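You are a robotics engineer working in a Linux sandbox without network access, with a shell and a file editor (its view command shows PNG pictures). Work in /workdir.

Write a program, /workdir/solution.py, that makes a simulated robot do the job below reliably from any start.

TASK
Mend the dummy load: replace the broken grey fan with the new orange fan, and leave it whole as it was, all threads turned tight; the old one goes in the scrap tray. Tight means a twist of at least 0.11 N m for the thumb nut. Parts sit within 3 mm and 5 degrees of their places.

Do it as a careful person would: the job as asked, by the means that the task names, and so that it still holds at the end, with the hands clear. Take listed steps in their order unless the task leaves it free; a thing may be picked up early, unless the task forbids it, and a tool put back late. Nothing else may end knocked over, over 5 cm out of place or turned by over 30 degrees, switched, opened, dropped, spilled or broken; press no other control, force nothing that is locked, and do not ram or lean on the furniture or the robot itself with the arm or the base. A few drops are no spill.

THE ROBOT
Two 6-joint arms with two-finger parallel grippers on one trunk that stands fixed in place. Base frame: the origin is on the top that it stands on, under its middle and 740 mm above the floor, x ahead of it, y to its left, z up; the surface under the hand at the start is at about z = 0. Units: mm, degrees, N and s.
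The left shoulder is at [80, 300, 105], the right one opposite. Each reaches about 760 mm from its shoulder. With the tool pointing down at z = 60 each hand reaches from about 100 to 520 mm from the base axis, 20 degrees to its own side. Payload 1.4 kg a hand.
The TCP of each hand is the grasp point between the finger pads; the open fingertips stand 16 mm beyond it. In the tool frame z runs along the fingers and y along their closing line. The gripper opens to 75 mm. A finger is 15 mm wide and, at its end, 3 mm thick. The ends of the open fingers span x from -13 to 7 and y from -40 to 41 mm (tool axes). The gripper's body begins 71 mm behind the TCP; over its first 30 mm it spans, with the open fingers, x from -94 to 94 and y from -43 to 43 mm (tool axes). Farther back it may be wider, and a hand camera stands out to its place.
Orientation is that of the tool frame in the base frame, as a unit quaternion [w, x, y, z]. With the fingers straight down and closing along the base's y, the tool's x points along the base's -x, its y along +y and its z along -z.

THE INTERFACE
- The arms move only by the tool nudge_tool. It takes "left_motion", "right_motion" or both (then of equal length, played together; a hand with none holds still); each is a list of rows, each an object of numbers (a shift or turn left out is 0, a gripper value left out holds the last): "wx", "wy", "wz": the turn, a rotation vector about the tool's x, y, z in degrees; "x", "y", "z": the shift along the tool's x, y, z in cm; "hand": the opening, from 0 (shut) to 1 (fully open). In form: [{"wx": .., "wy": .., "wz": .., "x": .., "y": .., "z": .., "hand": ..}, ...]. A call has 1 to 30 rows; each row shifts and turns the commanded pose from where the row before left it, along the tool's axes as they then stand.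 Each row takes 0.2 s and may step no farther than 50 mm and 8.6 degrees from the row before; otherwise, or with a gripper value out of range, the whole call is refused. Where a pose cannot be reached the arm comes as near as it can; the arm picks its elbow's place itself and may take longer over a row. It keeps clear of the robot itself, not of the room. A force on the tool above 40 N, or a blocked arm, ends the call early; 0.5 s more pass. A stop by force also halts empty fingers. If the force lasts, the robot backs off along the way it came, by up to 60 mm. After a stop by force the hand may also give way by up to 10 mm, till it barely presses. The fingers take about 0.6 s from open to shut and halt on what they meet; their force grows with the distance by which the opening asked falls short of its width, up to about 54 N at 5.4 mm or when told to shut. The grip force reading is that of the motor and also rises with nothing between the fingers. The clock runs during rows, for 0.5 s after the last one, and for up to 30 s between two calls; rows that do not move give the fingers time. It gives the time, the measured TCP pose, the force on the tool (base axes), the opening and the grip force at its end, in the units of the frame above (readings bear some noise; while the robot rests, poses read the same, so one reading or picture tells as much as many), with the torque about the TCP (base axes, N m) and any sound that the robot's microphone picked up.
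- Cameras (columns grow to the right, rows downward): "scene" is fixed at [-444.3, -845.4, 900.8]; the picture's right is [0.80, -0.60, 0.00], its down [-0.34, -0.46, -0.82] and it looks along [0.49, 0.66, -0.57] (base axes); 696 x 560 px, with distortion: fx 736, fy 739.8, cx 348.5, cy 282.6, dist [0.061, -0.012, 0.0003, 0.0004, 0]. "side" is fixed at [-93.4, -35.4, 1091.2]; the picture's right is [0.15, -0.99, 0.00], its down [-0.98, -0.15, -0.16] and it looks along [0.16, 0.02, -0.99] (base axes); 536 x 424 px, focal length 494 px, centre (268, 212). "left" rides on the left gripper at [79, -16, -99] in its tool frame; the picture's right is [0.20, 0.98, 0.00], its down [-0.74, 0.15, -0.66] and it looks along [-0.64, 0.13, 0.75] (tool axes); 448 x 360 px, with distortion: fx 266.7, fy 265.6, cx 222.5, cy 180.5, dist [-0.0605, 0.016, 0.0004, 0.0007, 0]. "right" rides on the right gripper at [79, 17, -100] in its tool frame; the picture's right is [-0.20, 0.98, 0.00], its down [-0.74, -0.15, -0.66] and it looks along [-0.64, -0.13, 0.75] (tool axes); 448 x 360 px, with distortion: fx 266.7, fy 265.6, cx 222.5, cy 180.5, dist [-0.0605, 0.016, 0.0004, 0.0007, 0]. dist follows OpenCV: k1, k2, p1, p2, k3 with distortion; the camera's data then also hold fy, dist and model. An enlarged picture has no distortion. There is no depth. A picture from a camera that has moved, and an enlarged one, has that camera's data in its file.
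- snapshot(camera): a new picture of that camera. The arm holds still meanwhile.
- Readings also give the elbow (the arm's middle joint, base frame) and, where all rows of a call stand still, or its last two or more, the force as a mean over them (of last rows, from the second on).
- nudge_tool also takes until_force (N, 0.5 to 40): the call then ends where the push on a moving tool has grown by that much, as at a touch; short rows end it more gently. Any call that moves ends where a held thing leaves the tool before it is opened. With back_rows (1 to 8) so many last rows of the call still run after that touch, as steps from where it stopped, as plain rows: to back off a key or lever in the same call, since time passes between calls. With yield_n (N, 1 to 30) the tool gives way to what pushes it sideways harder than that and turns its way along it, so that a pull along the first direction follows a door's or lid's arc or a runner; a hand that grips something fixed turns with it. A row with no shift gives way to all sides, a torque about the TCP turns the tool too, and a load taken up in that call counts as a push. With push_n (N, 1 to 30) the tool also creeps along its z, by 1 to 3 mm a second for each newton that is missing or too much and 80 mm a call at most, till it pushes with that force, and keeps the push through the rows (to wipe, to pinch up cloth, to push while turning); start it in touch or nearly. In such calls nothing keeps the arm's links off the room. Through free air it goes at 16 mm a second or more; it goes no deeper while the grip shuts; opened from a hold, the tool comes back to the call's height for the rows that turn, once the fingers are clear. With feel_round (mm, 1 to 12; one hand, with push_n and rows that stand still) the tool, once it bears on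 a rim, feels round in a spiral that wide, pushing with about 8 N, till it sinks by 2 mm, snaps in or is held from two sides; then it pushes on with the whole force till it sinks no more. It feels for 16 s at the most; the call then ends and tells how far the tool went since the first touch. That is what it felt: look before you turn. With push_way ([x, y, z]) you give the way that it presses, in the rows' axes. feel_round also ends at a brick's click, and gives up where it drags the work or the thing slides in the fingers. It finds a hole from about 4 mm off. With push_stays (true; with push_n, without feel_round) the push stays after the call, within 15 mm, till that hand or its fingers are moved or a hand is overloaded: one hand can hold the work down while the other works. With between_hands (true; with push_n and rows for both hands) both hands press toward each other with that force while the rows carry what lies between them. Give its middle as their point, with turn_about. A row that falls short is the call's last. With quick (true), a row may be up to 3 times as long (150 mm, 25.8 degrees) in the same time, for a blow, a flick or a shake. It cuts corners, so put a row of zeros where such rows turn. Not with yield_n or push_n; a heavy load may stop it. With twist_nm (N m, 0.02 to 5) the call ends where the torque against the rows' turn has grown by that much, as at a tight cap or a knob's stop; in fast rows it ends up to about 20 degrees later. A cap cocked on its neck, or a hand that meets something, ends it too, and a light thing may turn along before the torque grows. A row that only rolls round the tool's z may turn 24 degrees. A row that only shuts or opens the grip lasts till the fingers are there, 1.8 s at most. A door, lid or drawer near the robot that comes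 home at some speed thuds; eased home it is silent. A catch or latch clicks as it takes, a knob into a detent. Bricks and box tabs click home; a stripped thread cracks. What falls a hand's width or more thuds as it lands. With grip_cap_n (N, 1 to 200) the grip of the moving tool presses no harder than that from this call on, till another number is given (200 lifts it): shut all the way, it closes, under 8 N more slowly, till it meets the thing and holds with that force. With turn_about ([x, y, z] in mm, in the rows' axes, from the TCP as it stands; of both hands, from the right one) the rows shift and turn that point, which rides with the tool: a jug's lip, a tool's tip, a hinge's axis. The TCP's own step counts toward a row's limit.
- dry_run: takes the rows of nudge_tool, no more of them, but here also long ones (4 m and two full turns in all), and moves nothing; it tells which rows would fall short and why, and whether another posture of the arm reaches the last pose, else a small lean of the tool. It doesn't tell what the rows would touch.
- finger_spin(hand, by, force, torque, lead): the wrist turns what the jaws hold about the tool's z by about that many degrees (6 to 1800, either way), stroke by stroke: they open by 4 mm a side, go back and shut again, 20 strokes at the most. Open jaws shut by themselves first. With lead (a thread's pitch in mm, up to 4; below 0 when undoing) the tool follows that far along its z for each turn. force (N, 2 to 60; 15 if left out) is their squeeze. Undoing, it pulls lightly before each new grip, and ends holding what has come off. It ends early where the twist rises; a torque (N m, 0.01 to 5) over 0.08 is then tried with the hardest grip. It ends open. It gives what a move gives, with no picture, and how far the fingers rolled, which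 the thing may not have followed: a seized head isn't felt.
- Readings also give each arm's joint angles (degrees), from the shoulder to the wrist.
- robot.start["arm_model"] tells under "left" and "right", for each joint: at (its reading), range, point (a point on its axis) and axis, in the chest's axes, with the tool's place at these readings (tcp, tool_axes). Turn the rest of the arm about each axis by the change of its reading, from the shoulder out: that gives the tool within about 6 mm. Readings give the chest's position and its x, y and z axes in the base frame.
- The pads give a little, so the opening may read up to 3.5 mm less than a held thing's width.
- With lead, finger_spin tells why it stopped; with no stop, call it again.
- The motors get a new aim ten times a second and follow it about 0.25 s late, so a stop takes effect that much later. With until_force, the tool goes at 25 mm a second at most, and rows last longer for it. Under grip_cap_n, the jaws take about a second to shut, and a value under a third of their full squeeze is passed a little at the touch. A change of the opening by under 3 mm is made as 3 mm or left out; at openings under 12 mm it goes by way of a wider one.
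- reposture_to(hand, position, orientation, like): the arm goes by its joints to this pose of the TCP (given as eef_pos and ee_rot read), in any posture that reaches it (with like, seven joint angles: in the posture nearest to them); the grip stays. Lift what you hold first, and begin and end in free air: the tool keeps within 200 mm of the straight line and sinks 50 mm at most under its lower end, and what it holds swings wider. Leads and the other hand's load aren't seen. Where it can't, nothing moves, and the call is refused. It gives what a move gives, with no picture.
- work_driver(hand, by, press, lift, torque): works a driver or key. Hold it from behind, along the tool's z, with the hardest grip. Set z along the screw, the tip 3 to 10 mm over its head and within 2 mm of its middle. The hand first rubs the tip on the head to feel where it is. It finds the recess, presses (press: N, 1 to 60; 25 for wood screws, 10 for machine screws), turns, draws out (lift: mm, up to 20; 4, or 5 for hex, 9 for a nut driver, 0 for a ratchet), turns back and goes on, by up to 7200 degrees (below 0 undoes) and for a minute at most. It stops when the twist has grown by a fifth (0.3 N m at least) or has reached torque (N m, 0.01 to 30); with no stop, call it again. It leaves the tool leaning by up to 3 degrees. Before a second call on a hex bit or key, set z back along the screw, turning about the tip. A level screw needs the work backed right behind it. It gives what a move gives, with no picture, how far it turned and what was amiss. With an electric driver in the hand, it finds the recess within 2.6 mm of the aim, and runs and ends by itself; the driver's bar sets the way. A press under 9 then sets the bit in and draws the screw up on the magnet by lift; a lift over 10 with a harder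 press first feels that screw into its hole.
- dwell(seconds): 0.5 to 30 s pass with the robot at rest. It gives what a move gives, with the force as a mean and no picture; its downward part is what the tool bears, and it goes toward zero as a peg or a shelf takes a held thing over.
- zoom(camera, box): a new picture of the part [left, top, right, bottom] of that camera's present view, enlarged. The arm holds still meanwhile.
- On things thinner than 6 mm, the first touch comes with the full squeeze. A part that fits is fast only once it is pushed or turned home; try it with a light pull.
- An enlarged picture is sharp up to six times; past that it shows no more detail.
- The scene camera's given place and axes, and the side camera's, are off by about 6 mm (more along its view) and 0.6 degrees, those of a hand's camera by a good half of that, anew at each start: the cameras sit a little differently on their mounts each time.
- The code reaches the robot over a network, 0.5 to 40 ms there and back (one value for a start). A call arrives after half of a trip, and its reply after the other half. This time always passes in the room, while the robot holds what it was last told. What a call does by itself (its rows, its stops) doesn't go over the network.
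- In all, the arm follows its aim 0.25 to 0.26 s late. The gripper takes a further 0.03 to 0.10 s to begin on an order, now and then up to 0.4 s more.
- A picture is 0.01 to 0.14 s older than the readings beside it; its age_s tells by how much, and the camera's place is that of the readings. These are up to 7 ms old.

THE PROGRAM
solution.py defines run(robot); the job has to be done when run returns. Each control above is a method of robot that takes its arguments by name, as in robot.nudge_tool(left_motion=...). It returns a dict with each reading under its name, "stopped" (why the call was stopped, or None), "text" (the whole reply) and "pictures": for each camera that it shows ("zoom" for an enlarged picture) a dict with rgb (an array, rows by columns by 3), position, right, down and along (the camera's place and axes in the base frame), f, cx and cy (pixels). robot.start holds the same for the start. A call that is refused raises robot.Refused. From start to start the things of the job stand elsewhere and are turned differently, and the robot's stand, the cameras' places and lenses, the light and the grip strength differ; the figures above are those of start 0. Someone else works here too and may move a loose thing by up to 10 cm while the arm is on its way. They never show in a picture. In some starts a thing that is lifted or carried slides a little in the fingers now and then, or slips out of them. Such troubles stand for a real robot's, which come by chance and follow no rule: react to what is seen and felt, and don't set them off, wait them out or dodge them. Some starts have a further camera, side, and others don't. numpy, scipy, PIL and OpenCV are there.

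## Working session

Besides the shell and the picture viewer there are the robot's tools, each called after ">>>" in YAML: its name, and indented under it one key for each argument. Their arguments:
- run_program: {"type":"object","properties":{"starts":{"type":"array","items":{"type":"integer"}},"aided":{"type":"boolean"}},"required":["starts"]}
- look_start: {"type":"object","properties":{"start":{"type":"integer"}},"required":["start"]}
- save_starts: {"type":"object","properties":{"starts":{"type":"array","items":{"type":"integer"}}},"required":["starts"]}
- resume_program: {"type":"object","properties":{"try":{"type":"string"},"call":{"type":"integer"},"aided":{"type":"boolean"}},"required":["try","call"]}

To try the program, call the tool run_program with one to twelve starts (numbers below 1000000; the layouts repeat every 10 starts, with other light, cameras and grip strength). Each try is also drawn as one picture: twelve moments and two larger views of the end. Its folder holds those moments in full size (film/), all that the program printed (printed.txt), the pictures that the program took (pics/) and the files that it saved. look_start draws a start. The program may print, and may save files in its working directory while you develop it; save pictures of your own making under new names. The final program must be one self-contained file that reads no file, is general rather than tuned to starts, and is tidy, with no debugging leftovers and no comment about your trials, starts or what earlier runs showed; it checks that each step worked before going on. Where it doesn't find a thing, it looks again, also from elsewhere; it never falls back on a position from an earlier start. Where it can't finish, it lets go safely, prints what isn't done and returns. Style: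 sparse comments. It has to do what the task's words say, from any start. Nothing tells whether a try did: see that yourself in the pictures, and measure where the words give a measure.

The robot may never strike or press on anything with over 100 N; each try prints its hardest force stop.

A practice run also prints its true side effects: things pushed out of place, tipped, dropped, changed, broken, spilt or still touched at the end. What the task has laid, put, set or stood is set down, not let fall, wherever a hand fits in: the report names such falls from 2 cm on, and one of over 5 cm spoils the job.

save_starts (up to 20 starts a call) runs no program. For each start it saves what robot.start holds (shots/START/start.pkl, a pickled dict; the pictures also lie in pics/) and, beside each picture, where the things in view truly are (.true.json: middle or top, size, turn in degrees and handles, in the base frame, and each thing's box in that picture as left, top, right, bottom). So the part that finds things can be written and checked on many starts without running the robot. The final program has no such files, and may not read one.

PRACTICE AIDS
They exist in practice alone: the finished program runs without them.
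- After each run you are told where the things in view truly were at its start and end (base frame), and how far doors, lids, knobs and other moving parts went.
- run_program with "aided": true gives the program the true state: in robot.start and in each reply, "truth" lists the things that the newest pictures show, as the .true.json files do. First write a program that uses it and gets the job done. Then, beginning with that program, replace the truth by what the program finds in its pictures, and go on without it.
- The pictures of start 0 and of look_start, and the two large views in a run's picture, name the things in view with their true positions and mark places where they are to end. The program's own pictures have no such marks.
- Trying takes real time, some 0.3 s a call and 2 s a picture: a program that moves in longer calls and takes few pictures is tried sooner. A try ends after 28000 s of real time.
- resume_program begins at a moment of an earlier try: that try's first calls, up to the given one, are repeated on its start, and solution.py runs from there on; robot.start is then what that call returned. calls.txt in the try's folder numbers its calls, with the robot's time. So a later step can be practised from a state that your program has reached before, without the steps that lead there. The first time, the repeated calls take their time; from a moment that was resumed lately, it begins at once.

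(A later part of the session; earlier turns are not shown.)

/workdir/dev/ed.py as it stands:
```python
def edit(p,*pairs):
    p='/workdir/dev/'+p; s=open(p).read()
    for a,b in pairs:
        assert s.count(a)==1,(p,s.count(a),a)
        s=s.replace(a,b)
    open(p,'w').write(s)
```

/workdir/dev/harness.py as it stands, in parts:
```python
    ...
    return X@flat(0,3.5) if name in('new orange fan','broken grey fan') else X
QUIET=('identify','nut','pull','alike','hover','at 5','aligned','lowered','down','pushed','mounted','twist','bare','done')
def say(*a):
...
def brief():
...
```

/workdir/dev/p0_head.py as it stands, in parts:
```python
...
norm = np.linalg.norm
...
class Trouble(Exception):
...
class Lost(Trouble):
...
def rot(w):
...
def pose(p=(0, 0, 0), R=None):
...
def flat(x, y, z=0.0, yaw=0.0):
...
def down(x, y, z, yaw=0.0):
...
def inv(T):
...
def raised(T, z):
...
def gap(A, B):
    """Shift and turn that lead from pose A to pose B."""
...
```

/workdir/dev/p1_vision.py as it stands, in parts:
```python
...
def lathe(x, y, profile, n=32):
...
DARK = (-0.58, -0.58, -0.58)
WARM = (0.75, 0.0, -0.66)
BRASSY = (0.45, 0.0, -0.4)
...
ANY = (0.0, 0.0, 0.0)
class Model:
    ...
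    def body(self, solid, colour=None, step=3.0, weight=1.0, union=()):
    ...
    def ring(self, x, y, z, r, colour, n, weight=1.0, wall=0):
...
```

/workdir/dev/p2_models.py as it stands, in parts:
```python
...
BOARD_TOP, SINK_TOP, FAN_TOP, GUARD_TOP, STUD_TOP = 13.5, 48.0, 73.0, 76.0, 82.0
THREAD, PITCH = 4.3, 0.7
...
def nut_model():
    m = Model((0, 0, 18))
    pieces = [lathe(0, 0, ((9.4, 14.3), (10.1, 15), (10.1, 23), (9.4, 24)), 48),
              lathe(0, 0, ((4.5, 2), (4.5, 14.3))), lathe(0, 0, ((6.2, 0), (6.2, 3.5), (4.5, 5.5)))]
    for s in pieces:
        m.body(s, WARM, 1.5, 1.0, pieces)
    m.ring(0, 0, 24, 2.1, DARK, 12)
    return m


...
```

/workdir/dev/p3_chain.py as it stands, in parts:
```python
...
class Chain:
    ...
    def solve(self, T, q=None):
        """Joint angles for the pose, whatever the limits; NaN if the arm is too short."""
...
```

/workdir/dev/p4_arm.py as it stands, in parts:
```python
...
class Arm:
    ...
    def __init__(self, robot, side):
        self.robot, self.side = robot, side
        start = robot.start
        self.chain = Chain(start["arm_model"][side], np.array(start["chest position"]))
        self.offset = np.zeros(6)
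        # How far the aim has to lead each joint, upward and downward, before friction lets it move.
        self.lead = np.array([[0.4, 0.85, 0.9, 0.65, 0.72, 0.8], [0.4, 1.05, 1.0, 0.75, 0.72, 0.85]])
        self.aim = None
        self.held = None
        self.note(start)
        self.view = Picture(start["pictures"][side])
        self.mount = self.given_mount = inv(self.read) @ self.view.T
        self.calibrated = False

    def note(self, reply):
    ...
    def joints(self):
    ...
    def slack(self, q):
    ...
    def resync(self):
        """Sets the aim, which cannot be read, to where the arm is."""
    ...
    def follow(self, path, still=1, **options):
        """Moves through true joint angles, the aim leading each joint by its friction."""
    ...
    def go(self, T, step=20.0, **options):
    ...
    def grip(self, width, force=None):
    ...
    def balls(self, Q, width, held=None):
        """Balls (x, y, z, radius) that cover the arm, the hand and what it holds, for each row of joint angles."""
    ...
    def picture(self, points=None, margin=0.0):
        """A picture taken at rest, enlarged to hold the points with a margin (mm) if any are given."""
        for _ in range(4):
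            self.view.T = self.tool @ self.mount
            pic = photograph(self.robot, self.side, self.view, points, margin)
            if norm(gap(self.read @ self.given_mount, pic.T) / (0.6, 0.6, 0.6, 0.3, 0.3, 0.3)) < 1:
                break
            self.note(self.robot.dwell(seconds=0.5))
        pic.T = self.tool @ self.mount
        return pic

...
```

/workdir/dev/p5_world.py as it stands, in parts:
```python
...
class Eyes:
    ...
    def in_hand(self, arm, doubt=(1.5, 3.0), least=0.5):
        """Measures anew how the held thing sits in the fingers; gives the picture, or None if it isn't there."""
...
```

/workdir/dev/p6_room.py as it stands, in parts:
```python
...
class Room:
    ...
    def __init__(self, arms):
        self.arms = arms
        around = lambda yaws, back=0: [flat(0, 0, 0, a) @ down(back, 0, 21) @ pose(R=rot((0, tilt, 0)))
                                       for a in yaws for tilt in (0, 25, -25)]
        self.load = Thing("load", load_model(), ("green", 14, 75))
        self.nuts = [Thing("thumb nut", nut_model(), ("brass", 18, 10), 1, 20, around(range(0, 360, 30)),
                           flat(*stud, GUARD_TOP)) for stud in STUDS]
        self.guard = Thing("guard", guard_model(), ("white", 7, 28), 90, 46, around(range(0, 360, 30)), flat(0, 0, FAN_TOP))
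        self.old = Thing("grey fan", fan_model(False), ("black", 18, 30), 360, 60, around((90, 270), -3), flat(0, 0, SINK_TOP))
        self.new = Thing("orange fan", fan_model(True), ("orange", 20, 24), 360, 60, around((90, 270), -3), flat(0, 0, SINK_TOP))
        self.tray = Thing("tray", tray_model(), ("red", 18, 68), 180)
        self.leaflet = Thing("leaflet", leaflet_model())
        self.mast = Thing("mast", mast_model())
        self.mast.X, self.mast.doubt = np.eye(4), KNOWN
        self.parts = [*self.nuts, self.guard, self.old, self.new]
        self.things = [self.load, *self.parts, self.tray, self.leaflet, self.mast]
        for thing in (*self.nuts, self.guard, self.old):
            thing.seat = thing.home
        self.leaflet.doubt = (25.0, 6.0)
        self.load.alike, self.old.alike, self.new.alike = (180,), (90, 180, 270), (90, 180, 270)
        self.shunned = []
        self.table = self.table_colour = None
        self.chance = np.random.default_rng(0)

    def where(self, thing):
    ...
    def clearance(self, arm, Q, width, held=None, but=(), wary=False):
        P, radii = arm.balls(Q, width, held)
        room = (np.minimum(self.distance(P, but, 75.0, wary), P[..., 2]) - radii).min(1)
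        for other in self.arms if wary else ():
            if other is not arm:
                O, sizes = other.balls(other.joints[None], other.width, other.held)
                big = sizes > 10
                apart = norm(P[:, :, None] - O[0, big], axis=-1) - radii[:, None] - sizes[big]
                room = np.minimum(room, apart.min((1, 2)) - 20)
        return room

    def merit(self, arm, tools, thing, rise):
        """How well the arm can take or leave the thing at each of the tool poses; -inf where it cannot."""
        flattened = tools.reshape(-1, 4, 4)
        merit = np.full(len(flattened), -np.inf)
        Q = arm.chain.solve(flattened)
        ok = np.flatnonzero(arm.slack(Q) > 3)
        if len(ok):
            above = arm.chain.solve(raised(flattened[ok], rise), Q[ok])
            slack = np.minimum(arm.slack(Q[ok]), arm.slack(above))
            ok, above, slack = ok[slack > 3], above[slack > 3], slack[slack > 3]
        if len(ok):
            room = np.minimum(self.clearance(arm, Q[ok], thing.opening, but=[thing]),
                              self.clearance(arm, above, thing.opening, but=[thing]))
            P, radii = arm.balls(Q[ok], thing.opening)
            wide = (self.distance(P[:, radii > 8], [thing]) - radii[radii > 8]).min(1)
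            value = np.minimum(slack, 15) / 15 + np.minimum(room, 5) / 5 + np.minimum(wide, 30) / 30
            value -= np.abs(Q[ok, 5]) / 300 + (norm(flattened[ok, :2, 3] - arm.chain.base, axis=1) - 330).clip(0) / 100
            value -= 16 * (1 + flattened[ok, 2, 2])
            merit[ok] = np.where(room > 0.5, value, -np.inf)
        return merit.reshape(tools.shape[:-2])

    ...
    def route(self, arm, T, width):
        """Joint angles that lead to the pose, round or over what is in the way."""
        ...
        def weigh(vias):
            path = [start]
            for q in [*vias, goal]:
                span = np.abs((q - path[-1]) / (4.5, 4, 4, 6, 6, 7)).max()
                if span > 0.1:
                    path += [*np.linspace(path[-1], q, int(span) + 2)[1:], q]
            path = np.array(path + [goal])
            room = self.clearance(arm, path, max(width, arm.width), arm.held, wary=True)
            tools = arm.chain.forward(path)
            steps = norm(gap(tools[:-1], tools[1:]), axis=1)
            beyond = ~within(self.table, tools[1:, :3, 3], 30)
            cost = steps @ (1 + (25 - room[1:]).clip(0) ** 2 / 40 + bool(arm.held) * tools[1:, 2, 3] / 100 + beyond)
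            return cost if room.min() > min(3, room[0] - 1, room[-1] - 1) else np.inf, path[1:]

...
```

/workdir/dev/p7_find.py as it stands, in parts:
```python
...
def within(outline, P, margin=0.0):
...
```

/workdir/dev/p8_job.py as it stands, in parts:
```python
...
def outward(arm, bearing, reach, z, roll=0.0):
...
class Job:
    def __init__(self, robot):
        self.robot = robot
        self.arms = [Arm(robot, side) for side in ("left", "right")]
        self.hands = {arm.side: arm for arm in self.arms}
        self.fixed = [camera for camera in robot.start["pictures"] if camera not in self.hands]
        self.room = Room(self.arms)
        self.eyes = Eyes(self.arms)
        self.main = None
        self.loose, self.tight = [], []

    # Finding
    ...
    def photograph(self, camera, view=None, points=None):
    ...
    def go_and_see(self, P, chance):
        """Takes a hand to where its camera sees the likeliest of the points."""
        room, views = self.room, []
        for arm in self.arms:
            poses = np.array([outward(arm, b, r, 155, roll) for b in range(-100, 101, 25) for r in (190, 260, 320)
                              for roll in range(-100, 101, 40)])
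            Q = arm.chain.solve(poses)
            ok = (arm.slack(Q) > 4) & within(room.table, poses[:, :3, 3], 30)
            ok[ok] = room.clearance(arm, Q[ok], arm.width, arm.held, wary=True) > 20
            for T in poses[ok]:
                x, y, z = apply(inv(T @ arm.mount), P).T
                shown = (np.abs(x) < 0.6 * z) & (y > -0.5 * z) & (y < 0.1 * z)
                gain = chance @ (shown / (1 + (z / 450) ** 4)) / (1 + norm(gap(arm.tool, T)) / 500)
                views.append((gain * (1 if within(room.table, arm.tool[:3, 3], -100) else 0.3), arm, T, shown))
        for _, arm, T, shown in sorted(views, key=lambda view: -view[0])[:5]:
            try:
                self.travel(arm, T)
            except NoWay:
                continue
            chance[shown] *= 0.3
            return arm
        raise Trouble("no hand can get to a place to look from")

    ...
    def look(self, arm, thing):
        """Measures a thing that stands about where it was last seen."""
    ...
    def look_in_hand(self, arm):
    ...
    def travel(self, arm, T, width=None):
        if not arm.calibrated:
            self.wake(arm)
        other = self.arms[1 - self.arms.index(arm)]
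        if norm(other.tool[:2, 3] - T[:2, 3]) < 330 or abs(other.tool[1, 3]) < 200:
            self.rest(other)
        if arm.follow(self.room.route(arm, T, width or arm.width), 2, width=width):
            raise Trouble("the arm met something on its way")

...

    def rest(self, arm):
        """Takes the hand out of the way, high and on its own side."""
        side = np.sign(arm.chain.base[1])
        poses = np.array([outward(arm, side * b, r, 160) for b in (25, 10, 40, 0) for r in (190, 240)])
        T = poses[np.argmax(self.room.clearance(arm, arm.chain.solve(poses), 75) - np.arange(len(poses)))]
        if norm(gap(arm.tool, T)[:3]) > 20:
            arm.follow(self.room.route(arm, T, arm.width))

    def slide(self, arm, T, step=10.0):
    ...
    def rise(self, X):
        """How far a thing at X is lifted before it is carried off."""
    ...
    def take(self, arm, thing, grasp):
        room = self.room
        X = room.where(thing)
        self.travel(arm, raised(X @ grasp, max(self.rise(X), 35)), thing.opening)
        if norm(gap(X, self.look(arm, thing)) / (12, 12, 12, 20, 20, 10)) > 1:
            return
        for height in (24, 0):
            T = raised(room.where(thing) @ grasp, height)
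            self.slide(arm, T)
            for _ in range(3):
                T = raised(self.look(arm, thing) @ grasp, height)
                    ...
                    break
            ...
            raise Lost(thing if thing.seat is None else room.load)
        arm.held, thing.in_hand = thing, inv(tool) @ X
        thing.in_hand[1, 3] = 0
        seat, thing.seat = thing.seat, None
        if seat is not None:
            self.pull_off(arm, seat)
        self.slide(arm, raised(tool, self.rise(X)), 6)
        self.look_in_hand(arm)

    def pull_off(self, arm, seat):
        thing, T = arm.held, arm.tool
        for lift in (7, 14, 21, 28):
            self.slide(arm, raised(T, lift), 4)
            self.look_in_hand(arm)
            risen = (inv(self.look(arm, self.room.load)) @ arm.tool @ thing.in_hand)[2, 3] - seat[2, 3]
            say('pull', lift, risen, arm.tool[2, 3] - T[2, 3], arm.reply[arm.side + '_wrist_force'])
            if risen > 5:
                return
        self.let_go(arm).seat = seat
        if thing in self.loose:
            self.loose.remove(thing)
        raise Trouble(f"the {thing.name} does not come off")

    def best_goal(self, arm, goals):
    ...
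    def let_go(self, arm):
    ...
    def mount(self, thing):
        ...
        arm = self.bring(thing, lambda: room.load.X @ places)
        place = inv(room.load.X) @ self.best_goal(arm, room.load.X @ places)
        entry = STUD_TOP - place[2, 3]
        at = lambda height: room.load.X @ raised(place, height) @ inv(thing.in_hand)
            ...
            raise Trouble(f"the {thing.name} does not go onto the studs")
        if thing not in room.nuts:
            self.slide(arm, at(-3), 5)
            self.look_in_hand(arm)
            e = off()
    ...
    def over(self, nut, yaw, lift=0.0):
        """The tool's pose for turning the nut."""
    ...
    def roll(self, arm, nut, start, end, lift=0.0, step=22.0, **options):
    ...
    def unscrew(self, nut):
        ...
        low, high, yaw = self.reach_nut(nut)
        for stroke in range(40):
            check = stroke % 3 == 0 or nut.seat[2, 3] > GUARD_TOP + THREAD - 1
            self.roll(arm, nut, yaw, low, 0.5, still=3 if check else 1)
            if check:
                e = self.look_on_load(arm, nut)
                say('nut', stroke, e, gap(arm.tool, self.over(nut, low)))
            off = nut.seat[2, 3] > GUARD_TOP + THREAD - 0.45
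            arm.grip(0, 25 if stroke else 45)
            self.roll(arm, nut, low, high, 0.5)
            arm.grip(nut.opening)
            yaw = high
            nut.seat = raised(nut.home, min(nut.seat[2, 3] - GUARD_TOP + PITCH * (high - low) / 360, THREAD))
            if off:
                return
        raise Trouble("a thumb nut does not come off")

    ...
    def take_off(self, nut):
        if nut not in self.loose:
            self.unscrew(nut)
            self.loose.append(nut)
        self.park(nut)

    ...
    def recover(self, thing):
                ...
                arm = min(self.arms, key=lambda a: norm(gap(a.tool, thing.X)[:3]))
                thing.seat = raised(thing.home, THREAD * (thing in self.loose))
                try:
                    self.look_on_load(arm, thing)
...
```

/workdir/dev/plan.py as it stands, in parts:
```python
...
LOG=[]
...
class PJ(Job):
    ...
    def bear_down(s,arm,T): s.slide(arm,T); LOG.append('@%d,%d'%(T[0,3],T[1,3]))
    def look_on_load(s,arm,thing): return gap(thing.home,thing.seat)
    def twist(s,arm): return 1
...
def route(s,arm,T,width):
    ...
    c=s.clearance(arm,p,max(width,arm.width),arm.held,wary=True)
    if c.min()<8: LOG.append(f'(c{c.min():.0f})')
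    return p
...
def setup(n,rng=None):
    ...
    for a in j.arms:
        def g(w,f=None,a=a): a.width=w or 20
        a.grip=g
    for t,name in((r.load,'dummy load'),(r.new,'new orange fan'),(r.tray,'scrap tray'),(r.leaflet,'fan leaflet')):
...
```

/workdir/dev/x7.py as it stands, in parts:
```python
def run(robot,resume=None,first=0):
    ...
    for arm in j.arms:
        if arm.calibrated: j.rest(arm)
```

```bash
cd /workdir/dev && cat > /tmp/e1.py <<'EOF'
import sys; sys.path.insert(0,'/workdir/dev')
from ed import edit
edit('p2_models.py',
("""    pieces = [lathe(0, 0, ((9.4, 14.3), (10.1, 15), (10.1, 23), (9.4, 24)), 48),
              lathe(0, 0, ((4.5, 2), (4.5, 14.3))), lathe(0, 0, ((6.2, 0), (6.2, 3.5), (4.5, 5.5)))]
    for s in pieces:
        m.body(s, WARM, 1.5, 1.0, pieces)
    m.ring(0, 0, 24, 2.1, DARK, 12)
""","""    pieces = [lathe(0, 0, ((9.28, 14.3), (10.18, 15), (10.18, 22.75), (9.28, 24)), 48),
              lathe(0, 0, ((4.5, 2), (4.5, 14.3))), lathe(0, 0, ((6.5, 0), (6.5, 3.5), (4.5, 5.5)))]
    for s in pieces:
        m.body(s, BRASSY, 1.5, 1.0, pieces)
    m.ring(0, 0, 24, 2.3, DARK, 12)
    m.ring(0, 0, 24, 9.3, ANY, 32)
"""))
edit('p4_arm.py',
("""        self.mount = self.given_mount = inv(self.read) @ self.view.T
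        self.calibrated = False
""","""        self.mount = inv(self.read) @ self.view.T
        self.first = self.q
        self.calibrated = False
"""),
("""        \"\"\"A picture taken at rest, enlarged to hold the points with a margin (mm) if any are given.\"\"\"
        for _ in range(4):
            self.view.T = self.tool @ self.mount
            pic = photograph(self.robot, self.side, self.view, points, margin)
            if norm(gap(self.read @ self.given_mount, pic.T) / (0.6, 0.6, 0.6, 0.3, 0.3, 0.3)) < 1:
                break
            self.note(self.robot.dwell(seconds=0.5))
        pic.T = self.tool @ self.mount
""","""        \"\"\"A new picture, enlarged to hold the points with a margin (mm) if any are given.\"\"\"
        self.view.T = self.tool @ self.mount
        pic = photograph(self.robot, self.side, self.view, points, margin)
        pic.T = self.view.T
"""))
edit('p6_room.py',
("""        around = lambda yaws, back=0: [flat(0, 0, 0, a) @ down(back, 0, 21) @ pose(R=rot((0, tilt, 0)))
                                       for a in yaws for tilt in (0, 25, -25)]
""","""        around = lambda yaws, back=0, z=21: [flat(0, 0, 0, a) @ down(back, 0, z) @ pose(R=rot((0, tilt, 0)))
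                                             for a in yaws for tilt in (0, 25, -25)]
"""),
("""("brass", 18, 10), 1, 20, around(range(0, 360, 30)),""","""("brass", 18, 10), 1, 20, around(range(0, 360, 30), 0, 26),"""),
("""        for other in self.arms if wary else ():
            if other is not arm:
                O, sizes = other.balls(other.joints[None], other.width, other.held)
                big = sizes > 10
                apart = norm(P[:, :, None] - O[0, big], axis=-1) - radii[:, None] - sizes[big]
                room = np.minimum(room, apart.min((1, 2)) - 20)
        return room
""","""        return np.minimum(room, self.apart(arm, Q, self.other(arm).joints) - 20) if wary else room

    def other(self, arm):
        return self.arms[1 - self.arms.index(arm)]

    def apart(self, arm, Q, q):
        \"\"\"How far the arm at each of Q is from the other arm at q.\"\"\"
        P, radii = arm.balls(Q, 75, arm.held)
        O, sizes = self.other(arm).balls(q[None], 75)
        big = sizes > 8
        return (norm(P[:, :, None] - O[0, big], axis=-1) - radii[:, None] - sizes[big]).min((1, 2))

    def overhang(self, arm, Q):
        \"\"\"How much farther than at first the arm stands out over the table's edges, where walls may be.\"\"\"
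        P, radii = arm.balls(np.vstack([arm.first, Q]), 75)
        out = (P[..., :2] @ self.table[:, :2].T + self.table[:, 2] + radii[:, None]).max(1)
        return (out[1:] - out[0].clip(0)).max(1).clip(0)
"""),
("""            value -= 16 * (1 + flattened[ok, 2, 2])
""","""            value -= 16 * (1 + flattened[ok, 2, 2]) + self.overhang(arm, Q[ok]) / 50
"""),
("""            beyond = ~within(self.table, tools[1:, :3, 3], 30)
""","""            out = self.overhang(arm, path)
            beyond = (out[1:] - out[[0, -1]].max()).clip(0) / 5
"""))
edit('p8_job.py',
("""        self.loose, self.tight = [], []
""",""),
("""            ok = (arm.slack(Q) > 4) & within(room.table, poses[:, :3, 3], 30)
            ok[ok] = room.clearance(arm, Q[ok], arm.width, arm.held, wary=True) > 20
""","""            ok = arm.slack(Q) > 4
            ok[ok] = (room.clearance(arm, Q[ok], arm.width, arm.held, wary=True) > 20) & (room.overhang(arm, Q[ok]) < 15)
"""),
("""                views.append((gain * (1 if within(room.table, arm.tool[:3, 3], -100) else 0.3), arm, T, shown))
""","""                views.append((gain, arm, T, shown))
"""),
("""        other = self.arms[1 - self.arms.index(arm)]
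        if norm(other.tool[:2, 3] - T[:2, 3]) < 330 or abs(other.tool[1, 3]) < 200:
            self.rest(other)
        if arm.follow(self.room.route(arm, T, width or arm.width), 2, width=width):
""","""        other, goal = self.room.other(arm), arm.chain.solve(T)
        if other.tool[1, 3] / other.chain.base[1] < 0.5 or self.room.apart(arm, goal[None], other.joints)[0] < 50:
            self.rest(other, goal)
        if arm.follow(self.room.route(arm, T, width or arm.width), 2, width=width):
"""),
("""    def rest(self, arm):
        \"\"\"Takes the hand out of the way, high and on its own side.\"\"\"
        side = np.sign(arm.chain.base[1])
        poses = np.array([outward(arm, side * b, r, 160) for b in (25, 10, 40, 0) for r in (190, 240)])
        T = poses[np.argmax(self.room.clearance(arm, arm.chain.solve(poses), 75) - np.arange(len(poses)))]
        if norm(gap(arm.tool, T)[:3]) > 20:
            arm.follow(self.room.route(arm, T, arm.width))
""","""    def rest(self, arm, q):
        \"\"\"Takes the hand up and out of the way of the other arm, which is to stand at q.\"\"\"
        room, side = self.room, np.sign(arm.chain.base[1])
        poses = np.array([outward(arm, side * b, r, 160) for b in range(-50, 31, 10) for r in (180, 240)])
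        Q = arm.chain.solve(poses)
        merit = room.clearance(arm, Q, 75).clip(None, 40) - 5 * room.overhang(arm, Q) + side * poses[:, 1, 3] / 10
        T = poses[np.argmax(merit + room.apart(arm, Q, q).clip(None, 100) / 2)]
        if norm(gap(arm.tool, T)[:3]) > 20 and arm.follow(room.route(arm, T, arm.width)):
            raise Trouble("the arm met something on its way")
"""),
("""        arm.held, thing.in_hand = thing, inv(tool) @ X
        thing.in_hand[1, 3] = 0
        seat, thing.seat = thing.seat, None
        if seat is not None:
            self.pull_off(arm, seat)
        self.slide(arm, raised(tool, self.rise(X)), 6)
        self.look_in_hand(arm)

    def pull_off(self, arm, seat):
        thing, T = arm.held, arm.tool
        for lift in (7, 14, 21, 28):
            self.slide(arm, raised(T, lift), 4)
            self.look_in_hand(arm)
            risen = (inv(self.look(arm, self.room.load)) @ arm.tool @ thing.in_hand)[2, 3] - seat[2, 3]
            say('pull', lift, risen, arm.tool[2, 3] - T[2, 3], arm.reply[arm.side + '_wrist_force'])
            if risen > 5:
                return
        self.let_go(arm).seat = seat
        if thing in self.loose:
            self.loose.remove(thing)
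        raise Trouble(f"the {thing.name} does not come off")
""","""        if thing.seat is not None and not self.comes_off(arm, (6, 9, 12, 15) if thing is room.old else (6, 9)):
            arm.grip(thing.opening)
            raise Trouble(f"the {thing.name} does not come off")
        self.pick_up(arm, thing, tool)

    def comes_off(self, arm, pulls):
        \"\"\"Pulls by each of these lengths in turn, too lightly to lift the load, and tells if the hand rose freely.\"\"\"
        T = arm.tool
        for pull in pulls:
            stopped = arm.go(raised(T, pull), 3, still=2)
            say('pull', pull, arm.tool[2, 3] - T[2, 3], arm.reply[arm.side + '_wrist_force'])
            if not stopped and arm.tool[2, 3] > T[2, 3] + pull - 2.5:
                return True
        arm.resync()
        return False

    def pick_up(self, arm, thing, tool):
        \"\"\"Lifts the thing, which the fingers gripped with the tool at that pose.\"\"\"
        X = self.room.where(thing)
        arm.held, thing.seat, thing.in_hand = thing, None, inv(tool) @ X
        thing.in_hand[1, 3] = 0
        self.slide(arm, raised(tool, self.rise(X)), 6)
        try:
            self.look_in_hand(arm)
        except Trouble:
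            self.slide(arm, tool, 6)
            raise Lost(self.let_go(arm))
"""),
("""        for stroke in range(40):
            check = stroke % 3 == 0 or nut.seat[2, 3] > GUARD_TOP + THREAD - 1
            self.roll(arm, nut, yaw, low, 0.5, still=3 if check else 1)
            if check:
                e = self.look_on_load(arm, nut)
                say('nut', stroke, e, gap(arm.tool, self.over(nut, low)))
            off = nut.seat[2, 3] > GUARD_TOP + THREAD - 0.45
            arm.grip(0, 25 if stroke else 45)
            self.roll(arm, nut, low, high, 0.5)
            arm.grip(nut.opening)
            yaw = high
            nut.seat = raised(nut.home, min(nut.seat[2, 3] - GUARD_TOP + PITCH * (high - low) / 360, THREAD))
            if off:
                return
""","""        for stroke in range(25):
            self.roll(arm, nut, yaw, low, 0.5, still=1 if stroke % 3 else 3)
            if stroke % 3 == 0:
                e = self.look_on_load(arm, nut)
                say('nut', stroke, e, gap(arm.tool, self.over(nut, low)))
            arm.grip(0, 45 if stroke == 0 else 30)
            if not -4.5 < arm.width - nut.width < 2:
                raise Lost(self.room.load)
            self.roll(arm, nut, low, high, 0.5, still=2)
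            nut.seat = raised(nut.home, min(nut.seat[2, 3] - GUARD_TOP + PITCH * (high - low) / 360, THREAD))
            yaw, tool = high, arm.tool
            if nut.seat[2, 3] > GUARD_TOP + THREAD - 0.3 and self.comes_off(arm, (5,)):
                return self.pick_up(arm, nut, tool)
            arm.grip(nut.opening)
"""),
("""        if nut not in self.loose:
            self.unscrew(nut)
            self.loose.append(nut)
""","""        if nut.seat is not None:
            self.unscrew(nut)
"""),
("""                thing.seat = raised(thing.home, THREAD * (thing in self.loose))
""","""                thing.seat = raised(thing.home, THREAD * (thing in room.nuts))
"""),
("""        place = inv(room.load.X) @ self.best_goal(arm, room.load.X @ places)
""","""        merit = room.merit(arm, room.load.X @ places @ inv(thing.in_hand), thing, self.rise(places[0]))
        # A nut is set on with the wrist wound back, so that its first stroke is a long one.
        stroke = np.cumprod([np.isfinite(np.roll(merit, k)) for k in range(min(len(merit), 7))], 0).sum(0)
        place = places[np.argmax(merit + stroke)]
"""),
("""        if thing not in room.nuts:
            self.slide(arm, at(-3), 5)
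""","""        if thing in room.nuts:
            arm.grip(0, 15)
            path = arm.chain.solve(np.array([room.load.X @ raised(place, THREAD - 2.5) @ flat(0, 0, 0, -a) @ inv(thing.in_hand)
                                             for a in range(0, 240, 7)]))
            arm.follow(list(itertools.takewhile(lambda q: arm.slack(q) > 3, path)))
            say('started', arm.reply[arm.side + '_wrist_force'], brief())
        else:
            self.slide(arm, at(-3), 5)
"""),
)
edit('x7.py',("if arm.calibrated: j.rest(arm)","if arm.calibrated: j.rest(arm,j.room.other(arm).joints)"))
edit('harness.py',("'down','pushed'","'down','started','pushed'"))
edit('plan.py',("""        def g(w,f=None,a=a): a.width=w or 20
""","""        def g(w,f=None,a=a): a.width=w or 20
"""),("""    def look_on_load(s""","""    def unscrew(s,nut):
        arm=s.main
        def g(w,f=None): arm.width=w or 20
        arm.grip=g; Job.unscrew(s,nut)
    def rest(s,arm,q):
        Job.rest(s,arm,q); LOG.append('rest:%s%d,%d'%(arm.side[0],*arm.tool[:2,3]))
    def look_on_load(s"""),
("""    if c.min()<8: LOG""","""    o=s.overhang(arm,p).max()
    if o>15: LOG.append(f'(o{o:.0f})')
    if c.min()<8: LOG"""))
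EOF
python3 /tmp/e1.py && cd /workdir && timeout 560 dev/mk dev/plan.py 0 2>&1 | cut -c1-420
```

```text
0 0 3s main=l [240, 248] (c-4) @280,99 @279,160 l:guard @379,379 l:grey  (c4) @216,356 r:orang (c4) (o25) l:guard rest:r267,-419 l:thumb (c8) l:thumb (c8)
0 1 3s main=l [240, 248] @259,160 @280,100 l:guard @139,479 l:grey  (c4) @244,325 r:orang l:guard rest:r228,-361 l:thumb (c8) l:thumb (c8)
0 2 3s main=l [240, 240] @279,120 @219,140 l:guard @99,160 r:grey  rest:l267,419 (c5) @274,-205 l:orang l:guard l:thumb (c8) l:thumb (c8)
0 3 3s main=l [240, 248] (o39) @219,220 (o39) (o20) @279,440 l:guard @279,99 l:grey  (c4) @428,535 l:orang @162,61 l:orang l:guard l:thumb (o37) (o37) (c8) l:thumb (c8)
0 4 3s main=l [248, 240] (o29) @259,460 @319,439 l:guard (o58) @179,180 l:grey  (o64) (c4) @431,502 l:orang (o48) l:guard (o64) (o54) l:thumb (o19) (o19) (c8) l:thumb (c8)
0 5 3s main=l [240, 240] (o17) @219,379 (o17) @300,179 l:guard @299,479 l:grey  (c4) @483,502 l:orang (c-3) (o16) (c2) @197,118 l:orang (o32) (o32) l:guard l:thumb (o17) (o17) (c8) l:thumb (c8)
0 6 2s main=r [240, 240] (c8) @259,-120 @219,-200 r:guard @139,-180 l:grey  rest:r268,-419 (c5) @253,261 r:orang r:guard r:thumb (c8) r:thumb (c8)
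0 7 2s main=l [240, 248] (o18) @219,379 (o19) (o21) @220,120 l:guard @239,0 l:grey  (c4) @363,488 l:orang/ (o34) (o46) l:guard (o44) l:thumb (o16) (o16) (c8) l:thumb (c8)
0 8 3s main=r [248, 248] (c-13) @279,-80 @240,-279 r:guard @340,-340 r:grey  rest:l267,419 (c7) @175,166 r:orang r:guard r:thumb (c8) r:thumb (c8)
0 9 6s main=l [248, 248] (c-19) @259,160 @239,220 l:guard @380,359 l:grey  (c4) @216,390 l:orang l:guard l:thumb (c8) l:thumb (c8)
```

```bash
cd /workdir && dev/build dev/x7.py
```

```text
(no output)
```

>>> run_program:
  starts: [1,23,25,28]
  aided: true

```text
start 1: the program ran to its end; ended at 445 s after 337 calls; force stops 0; side effects: none; picture: runs/017_start1/film.png
truly, at the start (base frame, mm): dummy load middle [171.0, 69.0, 41.0], turned -62.0 degrees; new orange fan middle [101.0, -149.0, 13.0], turned -140.0 degrees; white fan guard middle [171.0, 69.0, 81.0], turned -62.0 degrees; thumb nut middle [137.0, 79.0, 88.0], turned -62.0 degrees; thumb nut middle [205.0, 58.0, 88.0], turned -62.0 degrees; broken grey fan middle [168.0, 67.0, 61.0], turned -62.0 degrees; scrap tray top [236.0, 324.0, 4.0], turned -78.0 degrees; scrap tray middle [236.0, 324.0, 14.0], turned -78.0 degrees; fan leaflet middle [449.0, 195.0, 133.0], turned -94.0 degrees
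truly, at the end (base frame, mm): dummy load middle [171.0, 69.0, 41.0], turned -63.0 degrees; new orange fan middle [101.0, -149.0, 13.0], turned -140.0 degrees; white fan guard middle [180.0, 496.0, 8.0], turned 61.0 degrees; thumb nut middle [277.0, 121.0, 12.0], turned -156.0 degrees; thumb nut middle [258.0, 160.0, 12.0], turned 167.0 degrees; broken grey fan middle [249.0, 327.0, 17.0], turned 102.0 degrees; scrap tray middle [236.0, 324.0, 14.0], turned -78.0 degrees; fan leaflet middle [449.0, 195.0, 133.0], turned -94.0 degrees
 1 (row 1: joint 4 at its end (1 is at the shoulder); short by 39.0 mm and 2.0 degrees)'}
   #306 nudge_tool {} w=74.5 {'right hand out of reach, approached as far as the arm can': 'row 1 (row 1: joint 4 at its end (1 is at the shoulder); short by 38.0 mm and 3.0 degrees)'}
   #308 nudge_tool {} w=74.5 {'right hand out of reach, approached as far as the arm can': 'row 1 (row 1: joint 4 at its end (1 is at the shoulder); short by 23.0 mm and 0.0 degrees)'}
   #310 nudge_tool {} w=74.5 {'right hand out of reach, approached as far as the arm can': 'row 1 (row 1: joint 4 at its end (1 is at the shoulder); short by 34.0 mm and 2.0 degrees)'}
   #312 nudge_tool {} w=74.5 {'right hand out of reach, approached as far as the arm can': 'row 1 (row 1: joint 4 at its end (1 is at the shoulder); short by 33.0 mm and 0.0 degrees)'}
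#321 TROUBLE Lost('the orange fan is not where it was')
   #326 nudge_tool {} w=75.0 {'right hand out of reach, approached as far as the arm can': 'row 1 (row 1: joint 4 at its end (1 is at the shoulder); short by 36.0 mm and 3.0 degrees)'}
   #327 nudge_tool {} w=74.8 {'left hand out of reach, approached as far as the arm can': 'row 23 (row 23: the arm would meet the other arm; short by 8.0 mm and 0.0 degrees)'}
   #328 nudge_tool {} w=74.8 {'left hand out of reach, approached as far as the arm can': 'row 1 (row 1: the arm would meet the other arm; short by 15.0 mm and 0.0 degrees)'}
   #330 nudge_tool {} w=74.8 {'left hand out of reach, approached as far as the arm can': 'row 3 (row 3: joint 4 at its end (1 is at the shoulder); short by 29.0 mm and 0.0 degrees)'}
   #334 nudge_tool {} w=74.8 {'left hand out of reach, approached as far as the arm can': "row 2 (row 2: the arm would meet the robot's body; short by 27.0 mm and 0.0 degrees)"}
#336 TROUBLE Lost('the orange fan is not where it was')
Traceback (most recent call last):
  File "solution.py", line 1567, in mount
    arm = self.bring(thing, lambda: room.load.X @ places)
  File "solution.py", line 1538, in bring
    self.take(plan[0], thing, plan[1])
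    ~~~~~~~~~^^^^^^^^^^^^^^^^^^^^^^^^^
  File "solution.py", line 1443, in take
    T = raised(self.look(arm, thing) @ grasp, height)
               ~~~~~~~~~^^^^^^^^^^^^
  File "solution.py", line 1302, in look
    raise Lost(host)
<run_path>.Lost: the orange fan is not where it was
#337 dum[171,69,41]y-63t0 ora[101,-149,13]y-140t0 fan[180,496,8]y61t0 thu[277,121,12]y-156t0 thu[258,160,12]y167t0 gre[249,327,17]y102t0 scr[236,324,14]y-78t0

start 23: the program ran to its end; ended at 737 s after 536 calls; force stops 0; side effects: none; picture: runs/017_start23/film.png
truly, at the start (base frame, mm): dummy load middle [342.0, 303.0, 41.0], turned -79.0 degrees; new orange fan middle [135.0, 28.0, 13.0], turned 62.0 degrees; white fan guard middle [342.0, 303.0, 81.0], turned -79.0 degrees; thumb nut middle [313.0, 322.0, 88.0], turned -79.0 degrees; thumb nut middle [372.0, 283.0, 88.0], turned -79.0 degrees; broken grey fan middle [339.0, 302.0, 61.0], turned -79.0 degrees; scrap tray top [436.0, 555.0, 4.0], turned -111.0 degrees; fan leaflet middle [534.0, 117.0, 133.0], turned -124.0 degrees; scrap tray middle [436.0, 555.0, 14.0], turned -111.0 degrees
truly, at the end (base frame, mm): dummy load middle [342.0, 303.0, 41.0], turned -79.0 degrees; new orange fan middle [339.0, 302.0, 61.0], turned -79.0 degrees; white fan guard middle [342.0, 303.0, 81.0], turned -78.0 degrees; thumb nut middle [313.0, 322.0, 91.0], turned 73.0 degrees; thumb nut middle [372.0, 283.0, 88.0], turned -12.0 degrees; broken grey fan middle [437.0, 553.0, 17.0], turned 39.0 degrees; scrap tray top [436.0, 555.0, 4.0], turned -111.0 degrees; scrap tray middle [436.0, 555.0, 14.0], turned -111.0 degrees; fan leaflet middle [534.0, 117.0, 133.0], turned -124.0 degrees
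#3 survey [('load', array([345., 299.]), -79), ('orange fan', array([130.,  34.]), 62), ('tray', array([435., 558.]), 68), ('leaflet', array([530., 110.]), 54), ('mast', array([0., 0.]), 0)] left dum[342,303,41]y-79t0 ora[135,28,13]y62t0 fan[342,303,81]y-79t0 thu[313,322,88]y-79t0 thu[372,283,88]y-79t0 gre[339,302,61]y-79t0 scr[436,555,14]y-111t0
== cp 0 #76 t=127 == cp 1 #138 t=230 == cp 2 #157 t=252 #170 TROUBLE Lost('the tray is not where it was')
== cp 3 #184 t=284 == cp 4 #240 t=348 == cp 5 #269 t=373    #374 nudge_tool {'twist_nm': 0.12} w=19.0 {'stopped': 'stopped in row 3 (left hand): the torque grew by the amount asked; the commanded pose is now the measured one'}
#394 tight [ 0.34  0.17  0.63 -0.14  0.05  0.13]
== cp 6 #395 t=553 #457 TROUBLE Lost('the load is not where it was')
#470 TROUBLE Lost('the load is not where it was')
#483 TROUBLE Lost('the load is not where it was')
#496 TROUBLE Lost('the load is not where it was')
#509 TROUBLE Lost('the load is not where it was')
#522 TROUBLE Lost('the load is not where it was')
#535 TROUBLE Lost('the load is not where it was')
Traceback (most recent call last):
  File "solution.py", line 1739, in put_on
    self.screw(thing)
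    ~~~~~~~~~~^^^^^^^
  File "solution.py", line 1694, in screw
    e = self.look_on_load(arm, nut)
  File "solution.py", line 1320, in look_on_load
    L = self.look(arm, room.load)
  File "solution.py", line 1302, in look
    raise Lost(host)
<run_path>.Lost: the load is not where it was
#536 dum[342,303,41]y-79t0 ora[339,302,61]y-79t0 fan[342,303,81]y-78t0 thu[313,322,91]y73t0 thu[372,283,88]y-12t0 gre[437,553,17]y39t0 scr[436,555,14]y-111t0

start 25: the program ran to its end; ended at 505 s after 416 calls; force stops 0; side effects: none; picture: runs/017_start25/film.png
truly, at the start (base frame, mm): dummy load middle [338.0, 317.0, 41.0], turned -99.0 degrees; new orange fan middle [212.0, 89.0, 13.0], turned 34.0 degrees; white fan guard middle [338.0, 317.0, 81.0], turned -99.0 degrees; thumb nut middle [318.0, 345.0, 88.0], turned -99.0 degrees; thumb nut middle [359.0, 288.0, 88.0], turned -99.0 degrees; broken grey fan middle [335.0, 317.0, 61.0], turned -99.0 degrees; scrap tray top [491.0, 497.0, 4.0], turned -128.0 degrees; scrap tray middle [491.0, 497.0, 14.0], turned -128.0 degrees; fan leaflet middle [463.0, 39.0, 133.0], turned -153.0 degrees
truly, at the end (base frame, mm): dummy load middle [338.0, 317.0, 41.0], turned -99.0 degrees; new orange fan middle [334.0, 317.0, 61.0], turned -99.0 degrees; white fan guard middle [191.0, 283.0, 8.0], turned -89.0 degrees; thumb nut middle [292.0, 481.0, 12.0], turned -170.0 degrees; thumb nut middle [211.0, 379.0, 12.0], turned 45.0 degrees; broken grey fan middle [484.0, 505.0, 17.0], turned 52.0 degrees; scrap tray top [491.0, 497.0, 4.0], turned -128.0 degrees; fan leaflet middle [463.0, 39.0, 133.0], turned -153.0 degrees; scrap tray middle [491.0, 497.0, 14.0], turned -128.0 degrees
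 'row 1 (row 1: joint 4 at its end (1 is at the shoulder); short by 25.0 mm and 6.0 degrees)'}
   #376 nudge_tool {} w=61.5 {'left hand out of reach, approached as far as the arm can': 'row 1 (row 1: joint 4 at its end (1 is at the shoulder); short by 15.0 mm and 7.0 degrees)'}
   #378 nudge_tool {} w=61.5 {'left hand out of reach, approached as far as the arm can': 'row 1 (row 1: joint 4 at its end (1 is at the shoulder); short by 13.0 mm and 1.0 degrees)'}
   #380 nudge_tool {} w=61.5 {'left hand out of reach, approached as far as the arm can': 'row 1 (row 1: joint 4 at its end (1 is at the shoulder); short by 19.0 mm and 7.0 degrees)'}
   #382 nudge_tool {} w=61.5 {'left hand out of reach, approached as far as the arm can': 'row 1 (row 1: joint 4 at its end (1 is at the shoulder); short by 22.0 mm and 1.0 degrees)'}
#391 TROUBLE Lost('the guard is not where it was')
   #398 nudge_tool {} w=61.5 {'left hand out of reach, approached as far as the arm can': 'row 1 (row 1: joint 4 at its end (1 is at the shoulder); short by 25.0 mm and 7.0 degrees)'}
   #400 nudge_tool {} w=61.5 {'left hand out of reach, approached as far as the arm can': 'row 1 (row 1: joint 4 at its end (1 is at the shoulder); short by 14.0 mm and 7.0 degrees)'}
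   #402 nudge_tool {} w=61.5 {'left hand out of reach, approached as far as the arm can': 'row 1 (row 1: joint 4 at its end (1 is at the shoulder); short by 13.0 mm and 1.0 degrees)'}
   #404 nudge_tool {} w=61.5 {'left hand out of reach, approached as far as the arm can': 'row 1 (row 1: joint 4 at its end (1 is at the shoulder); short by 20.0 mm and 8.0 degrees)'}
   #406 nudge_tool {} w=61.5 {'left hand out of reach, approached as far as the arm can': 'row 1 (row 1: joint 4 at its end (1 is at the shoulder); short by 23.0 mm and 1.0 degrees)'}
#415 TROUBLE Lost('the guard is not where it was')
Traceback (most recent call last):
  File "solution.py", line 1737, in put_on
    self.mount(thing)
    ~~~~~~~~~~^^^^^^^
  File "solution.py", line 1567, in mount
    arm = self.bring(thing, lambda: room.load.X @ places)
  File "solution.py", line 1538, in bring
    self.take(plan[0], thing, plan[1])
    ~~~~~~~~~^^^^^^^^^^^^^^^^^^^^^^^^^
  File "solution.py", line 1453, in take
    raise Lost(thing if thing.seat is None else room.load)
<run_path>.Lost: the guard is not where it was
#416 dum[338,317,41]y-99t0 ora[334,317,61]y-99t0 fan[191,283,8]y-89t0 thu[292,481,12]y-170t0 thu[211,379,12]y45t0 gre[484,505,17]y52t0 scr[491,497,14]y-128t0

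start 28: the program ran to its end; ended at 901 s after 867 calls; force stops 0; side effects: guard nut is still touched; picture: runs/017_start28/film.png
truly, at the start (base frame, mm): dummy load middle [184.0, -133.0, 41.0], turned -45.0 degrees; new orange fan middle [261.0, 52.0, 13.0], turned 66.0 degrees; white fan guard middle [184.0, -133.0, 81.0], turned -45.0 degrees; thumb nut middle [149.0, -133.0, 88.0], turned -45.0 degrees; thumb nut middle [219.0, -133.0, 88.0], turned -45.0 degrees; broken grey fan middle [182.0, -136.0, 61.0], turned -45.0 degrees; scrap tray top [172.0, 184.0, 4.0], turned -89.0 degrees; scrap tray middle [172.0, 184.0, 14.0], turned -89.0 degrees; fan leaflet middle [452.0, -41.0, 133.0], turned -98.0 degrees
truly, at the end (base frame, mm): dummy load middle [178.0, -136.0, 41.0], turned -43.0 degrees; new orange fan middle [176.0, -140.0, 61.0], turned -43.0 degrees; white fan guard middle [179.0, -137.0, 81.0], turned -43.0 degrees; thumb nut middle [143.0, -137.0, 94.0], turned -149.0 degrees; thumb nut middle [214.0, -135.0, 88.0], turned -177.0 degrees; broken grey fan middle [179.0, 165.0, 17.0], turned 92.0 degrees; scrap tray top [172.0, 184.0, 4.0], turned -88.0 degrees; scrap tray middle [172.0, 184.0, 14.0], turned -88.0 degrees; fan leaflet middle [452.0, -41.0, 133.0], turned -98.0 degrees
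#3 survey [('load', array([ 187., -133.]), -45), ('orange fan', array([260.,  54.]), 66), ('tray', array([177., 188.]), 91), ('leaflet', array([460., -45.]), 82), ('mast', array([0., 0.]), 0)] right dum[184,-133,41]y-45t0 ora[261,52,13]y66t0 fan[184,-133,81]y-45t0 thu[149,-133,88]y-45t0 thu[219,-133,88]y-45t0 gre[182,-136,61]y-45t0 scr[172,184,14]y-89t0
== cp 0 #69 t=120 == cp 1 #132 t=227 == cp 2 #153 t=253 #174 TROUBLE Lost('the tray is not where it was')
== cp 3 #189 t=295 == cp 4 #232 t=333 == cp 5 #272 t=373    #364 nudge_tool {'quick': True} w=0.0 {'stopped': 'stopped in row 11 (right hand): the held thing left the tool; the commanded pose is now the measured one'}
   #407 nudge_tool {'twist_nm': 0.12} w=19.0 {'stopped': 'stopped in row 3 (right hand): the torque grew by the amount asked; the commanded pose is now the measured one'}
#415 tight [ 0.26  0.1   0.79 -0.12  0.41  0.06]
== cp 6 #416 t=589 #486 TROUBLE Trouble('the thumb nut does not go onto the studs')
#546 TROUBLE Trouble('the thumb nut does not go onto the studs')
#608 TROUBLE Trouble('the thumb nut does not go onto the studs')
#671 TROUBLE Trouble('the thumb nut does not go onto the studs')
#729 TROUBLE Trouble('the thumb nut does not go onto the studs')
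#787 TROUBLE Trouble('the thumb nut does not go onto the studs')
   #857 nudge_tool {} w=18.8 {'right hand out of reach, approached as far as the arm can': 'row 1 (row 1: joint 4 at its end (1 is at the shoulder); short by 3.0 mm and 0.0 degrees)'}
#866 TROUBLE Trouble('the thumb nut does not go onto the studs')
Traceback (most recent call last):
  File "solution.py", line 1860, in run
    try: j.insist(f,thing)
         ~~~~~~~~^^^^^^^^^
  File "solution.py", line 1780, in insist
    return step(thing)
  File "solution.py", line 1737, in put_on
    self.mount(thing)
    ~~~~~~~~~~^^^^^^^
  File "solution.py", line 1597, in mount
    raise Trouble(f"the {thing.name} does not go onto the studs")
<run_path>.Trouble: the thumb nut does not go onto the studs
#867 dum[178,-136,41]y-43t0 ora[176,-140,61]y-43t0 fan[179,-137,81]y-43t0 thu[143,-137,94]y-149t2 thu[214,-135,88]y-177t0 gre[179,165,17]y92t0 scr[172,184,14]y-88t0
```

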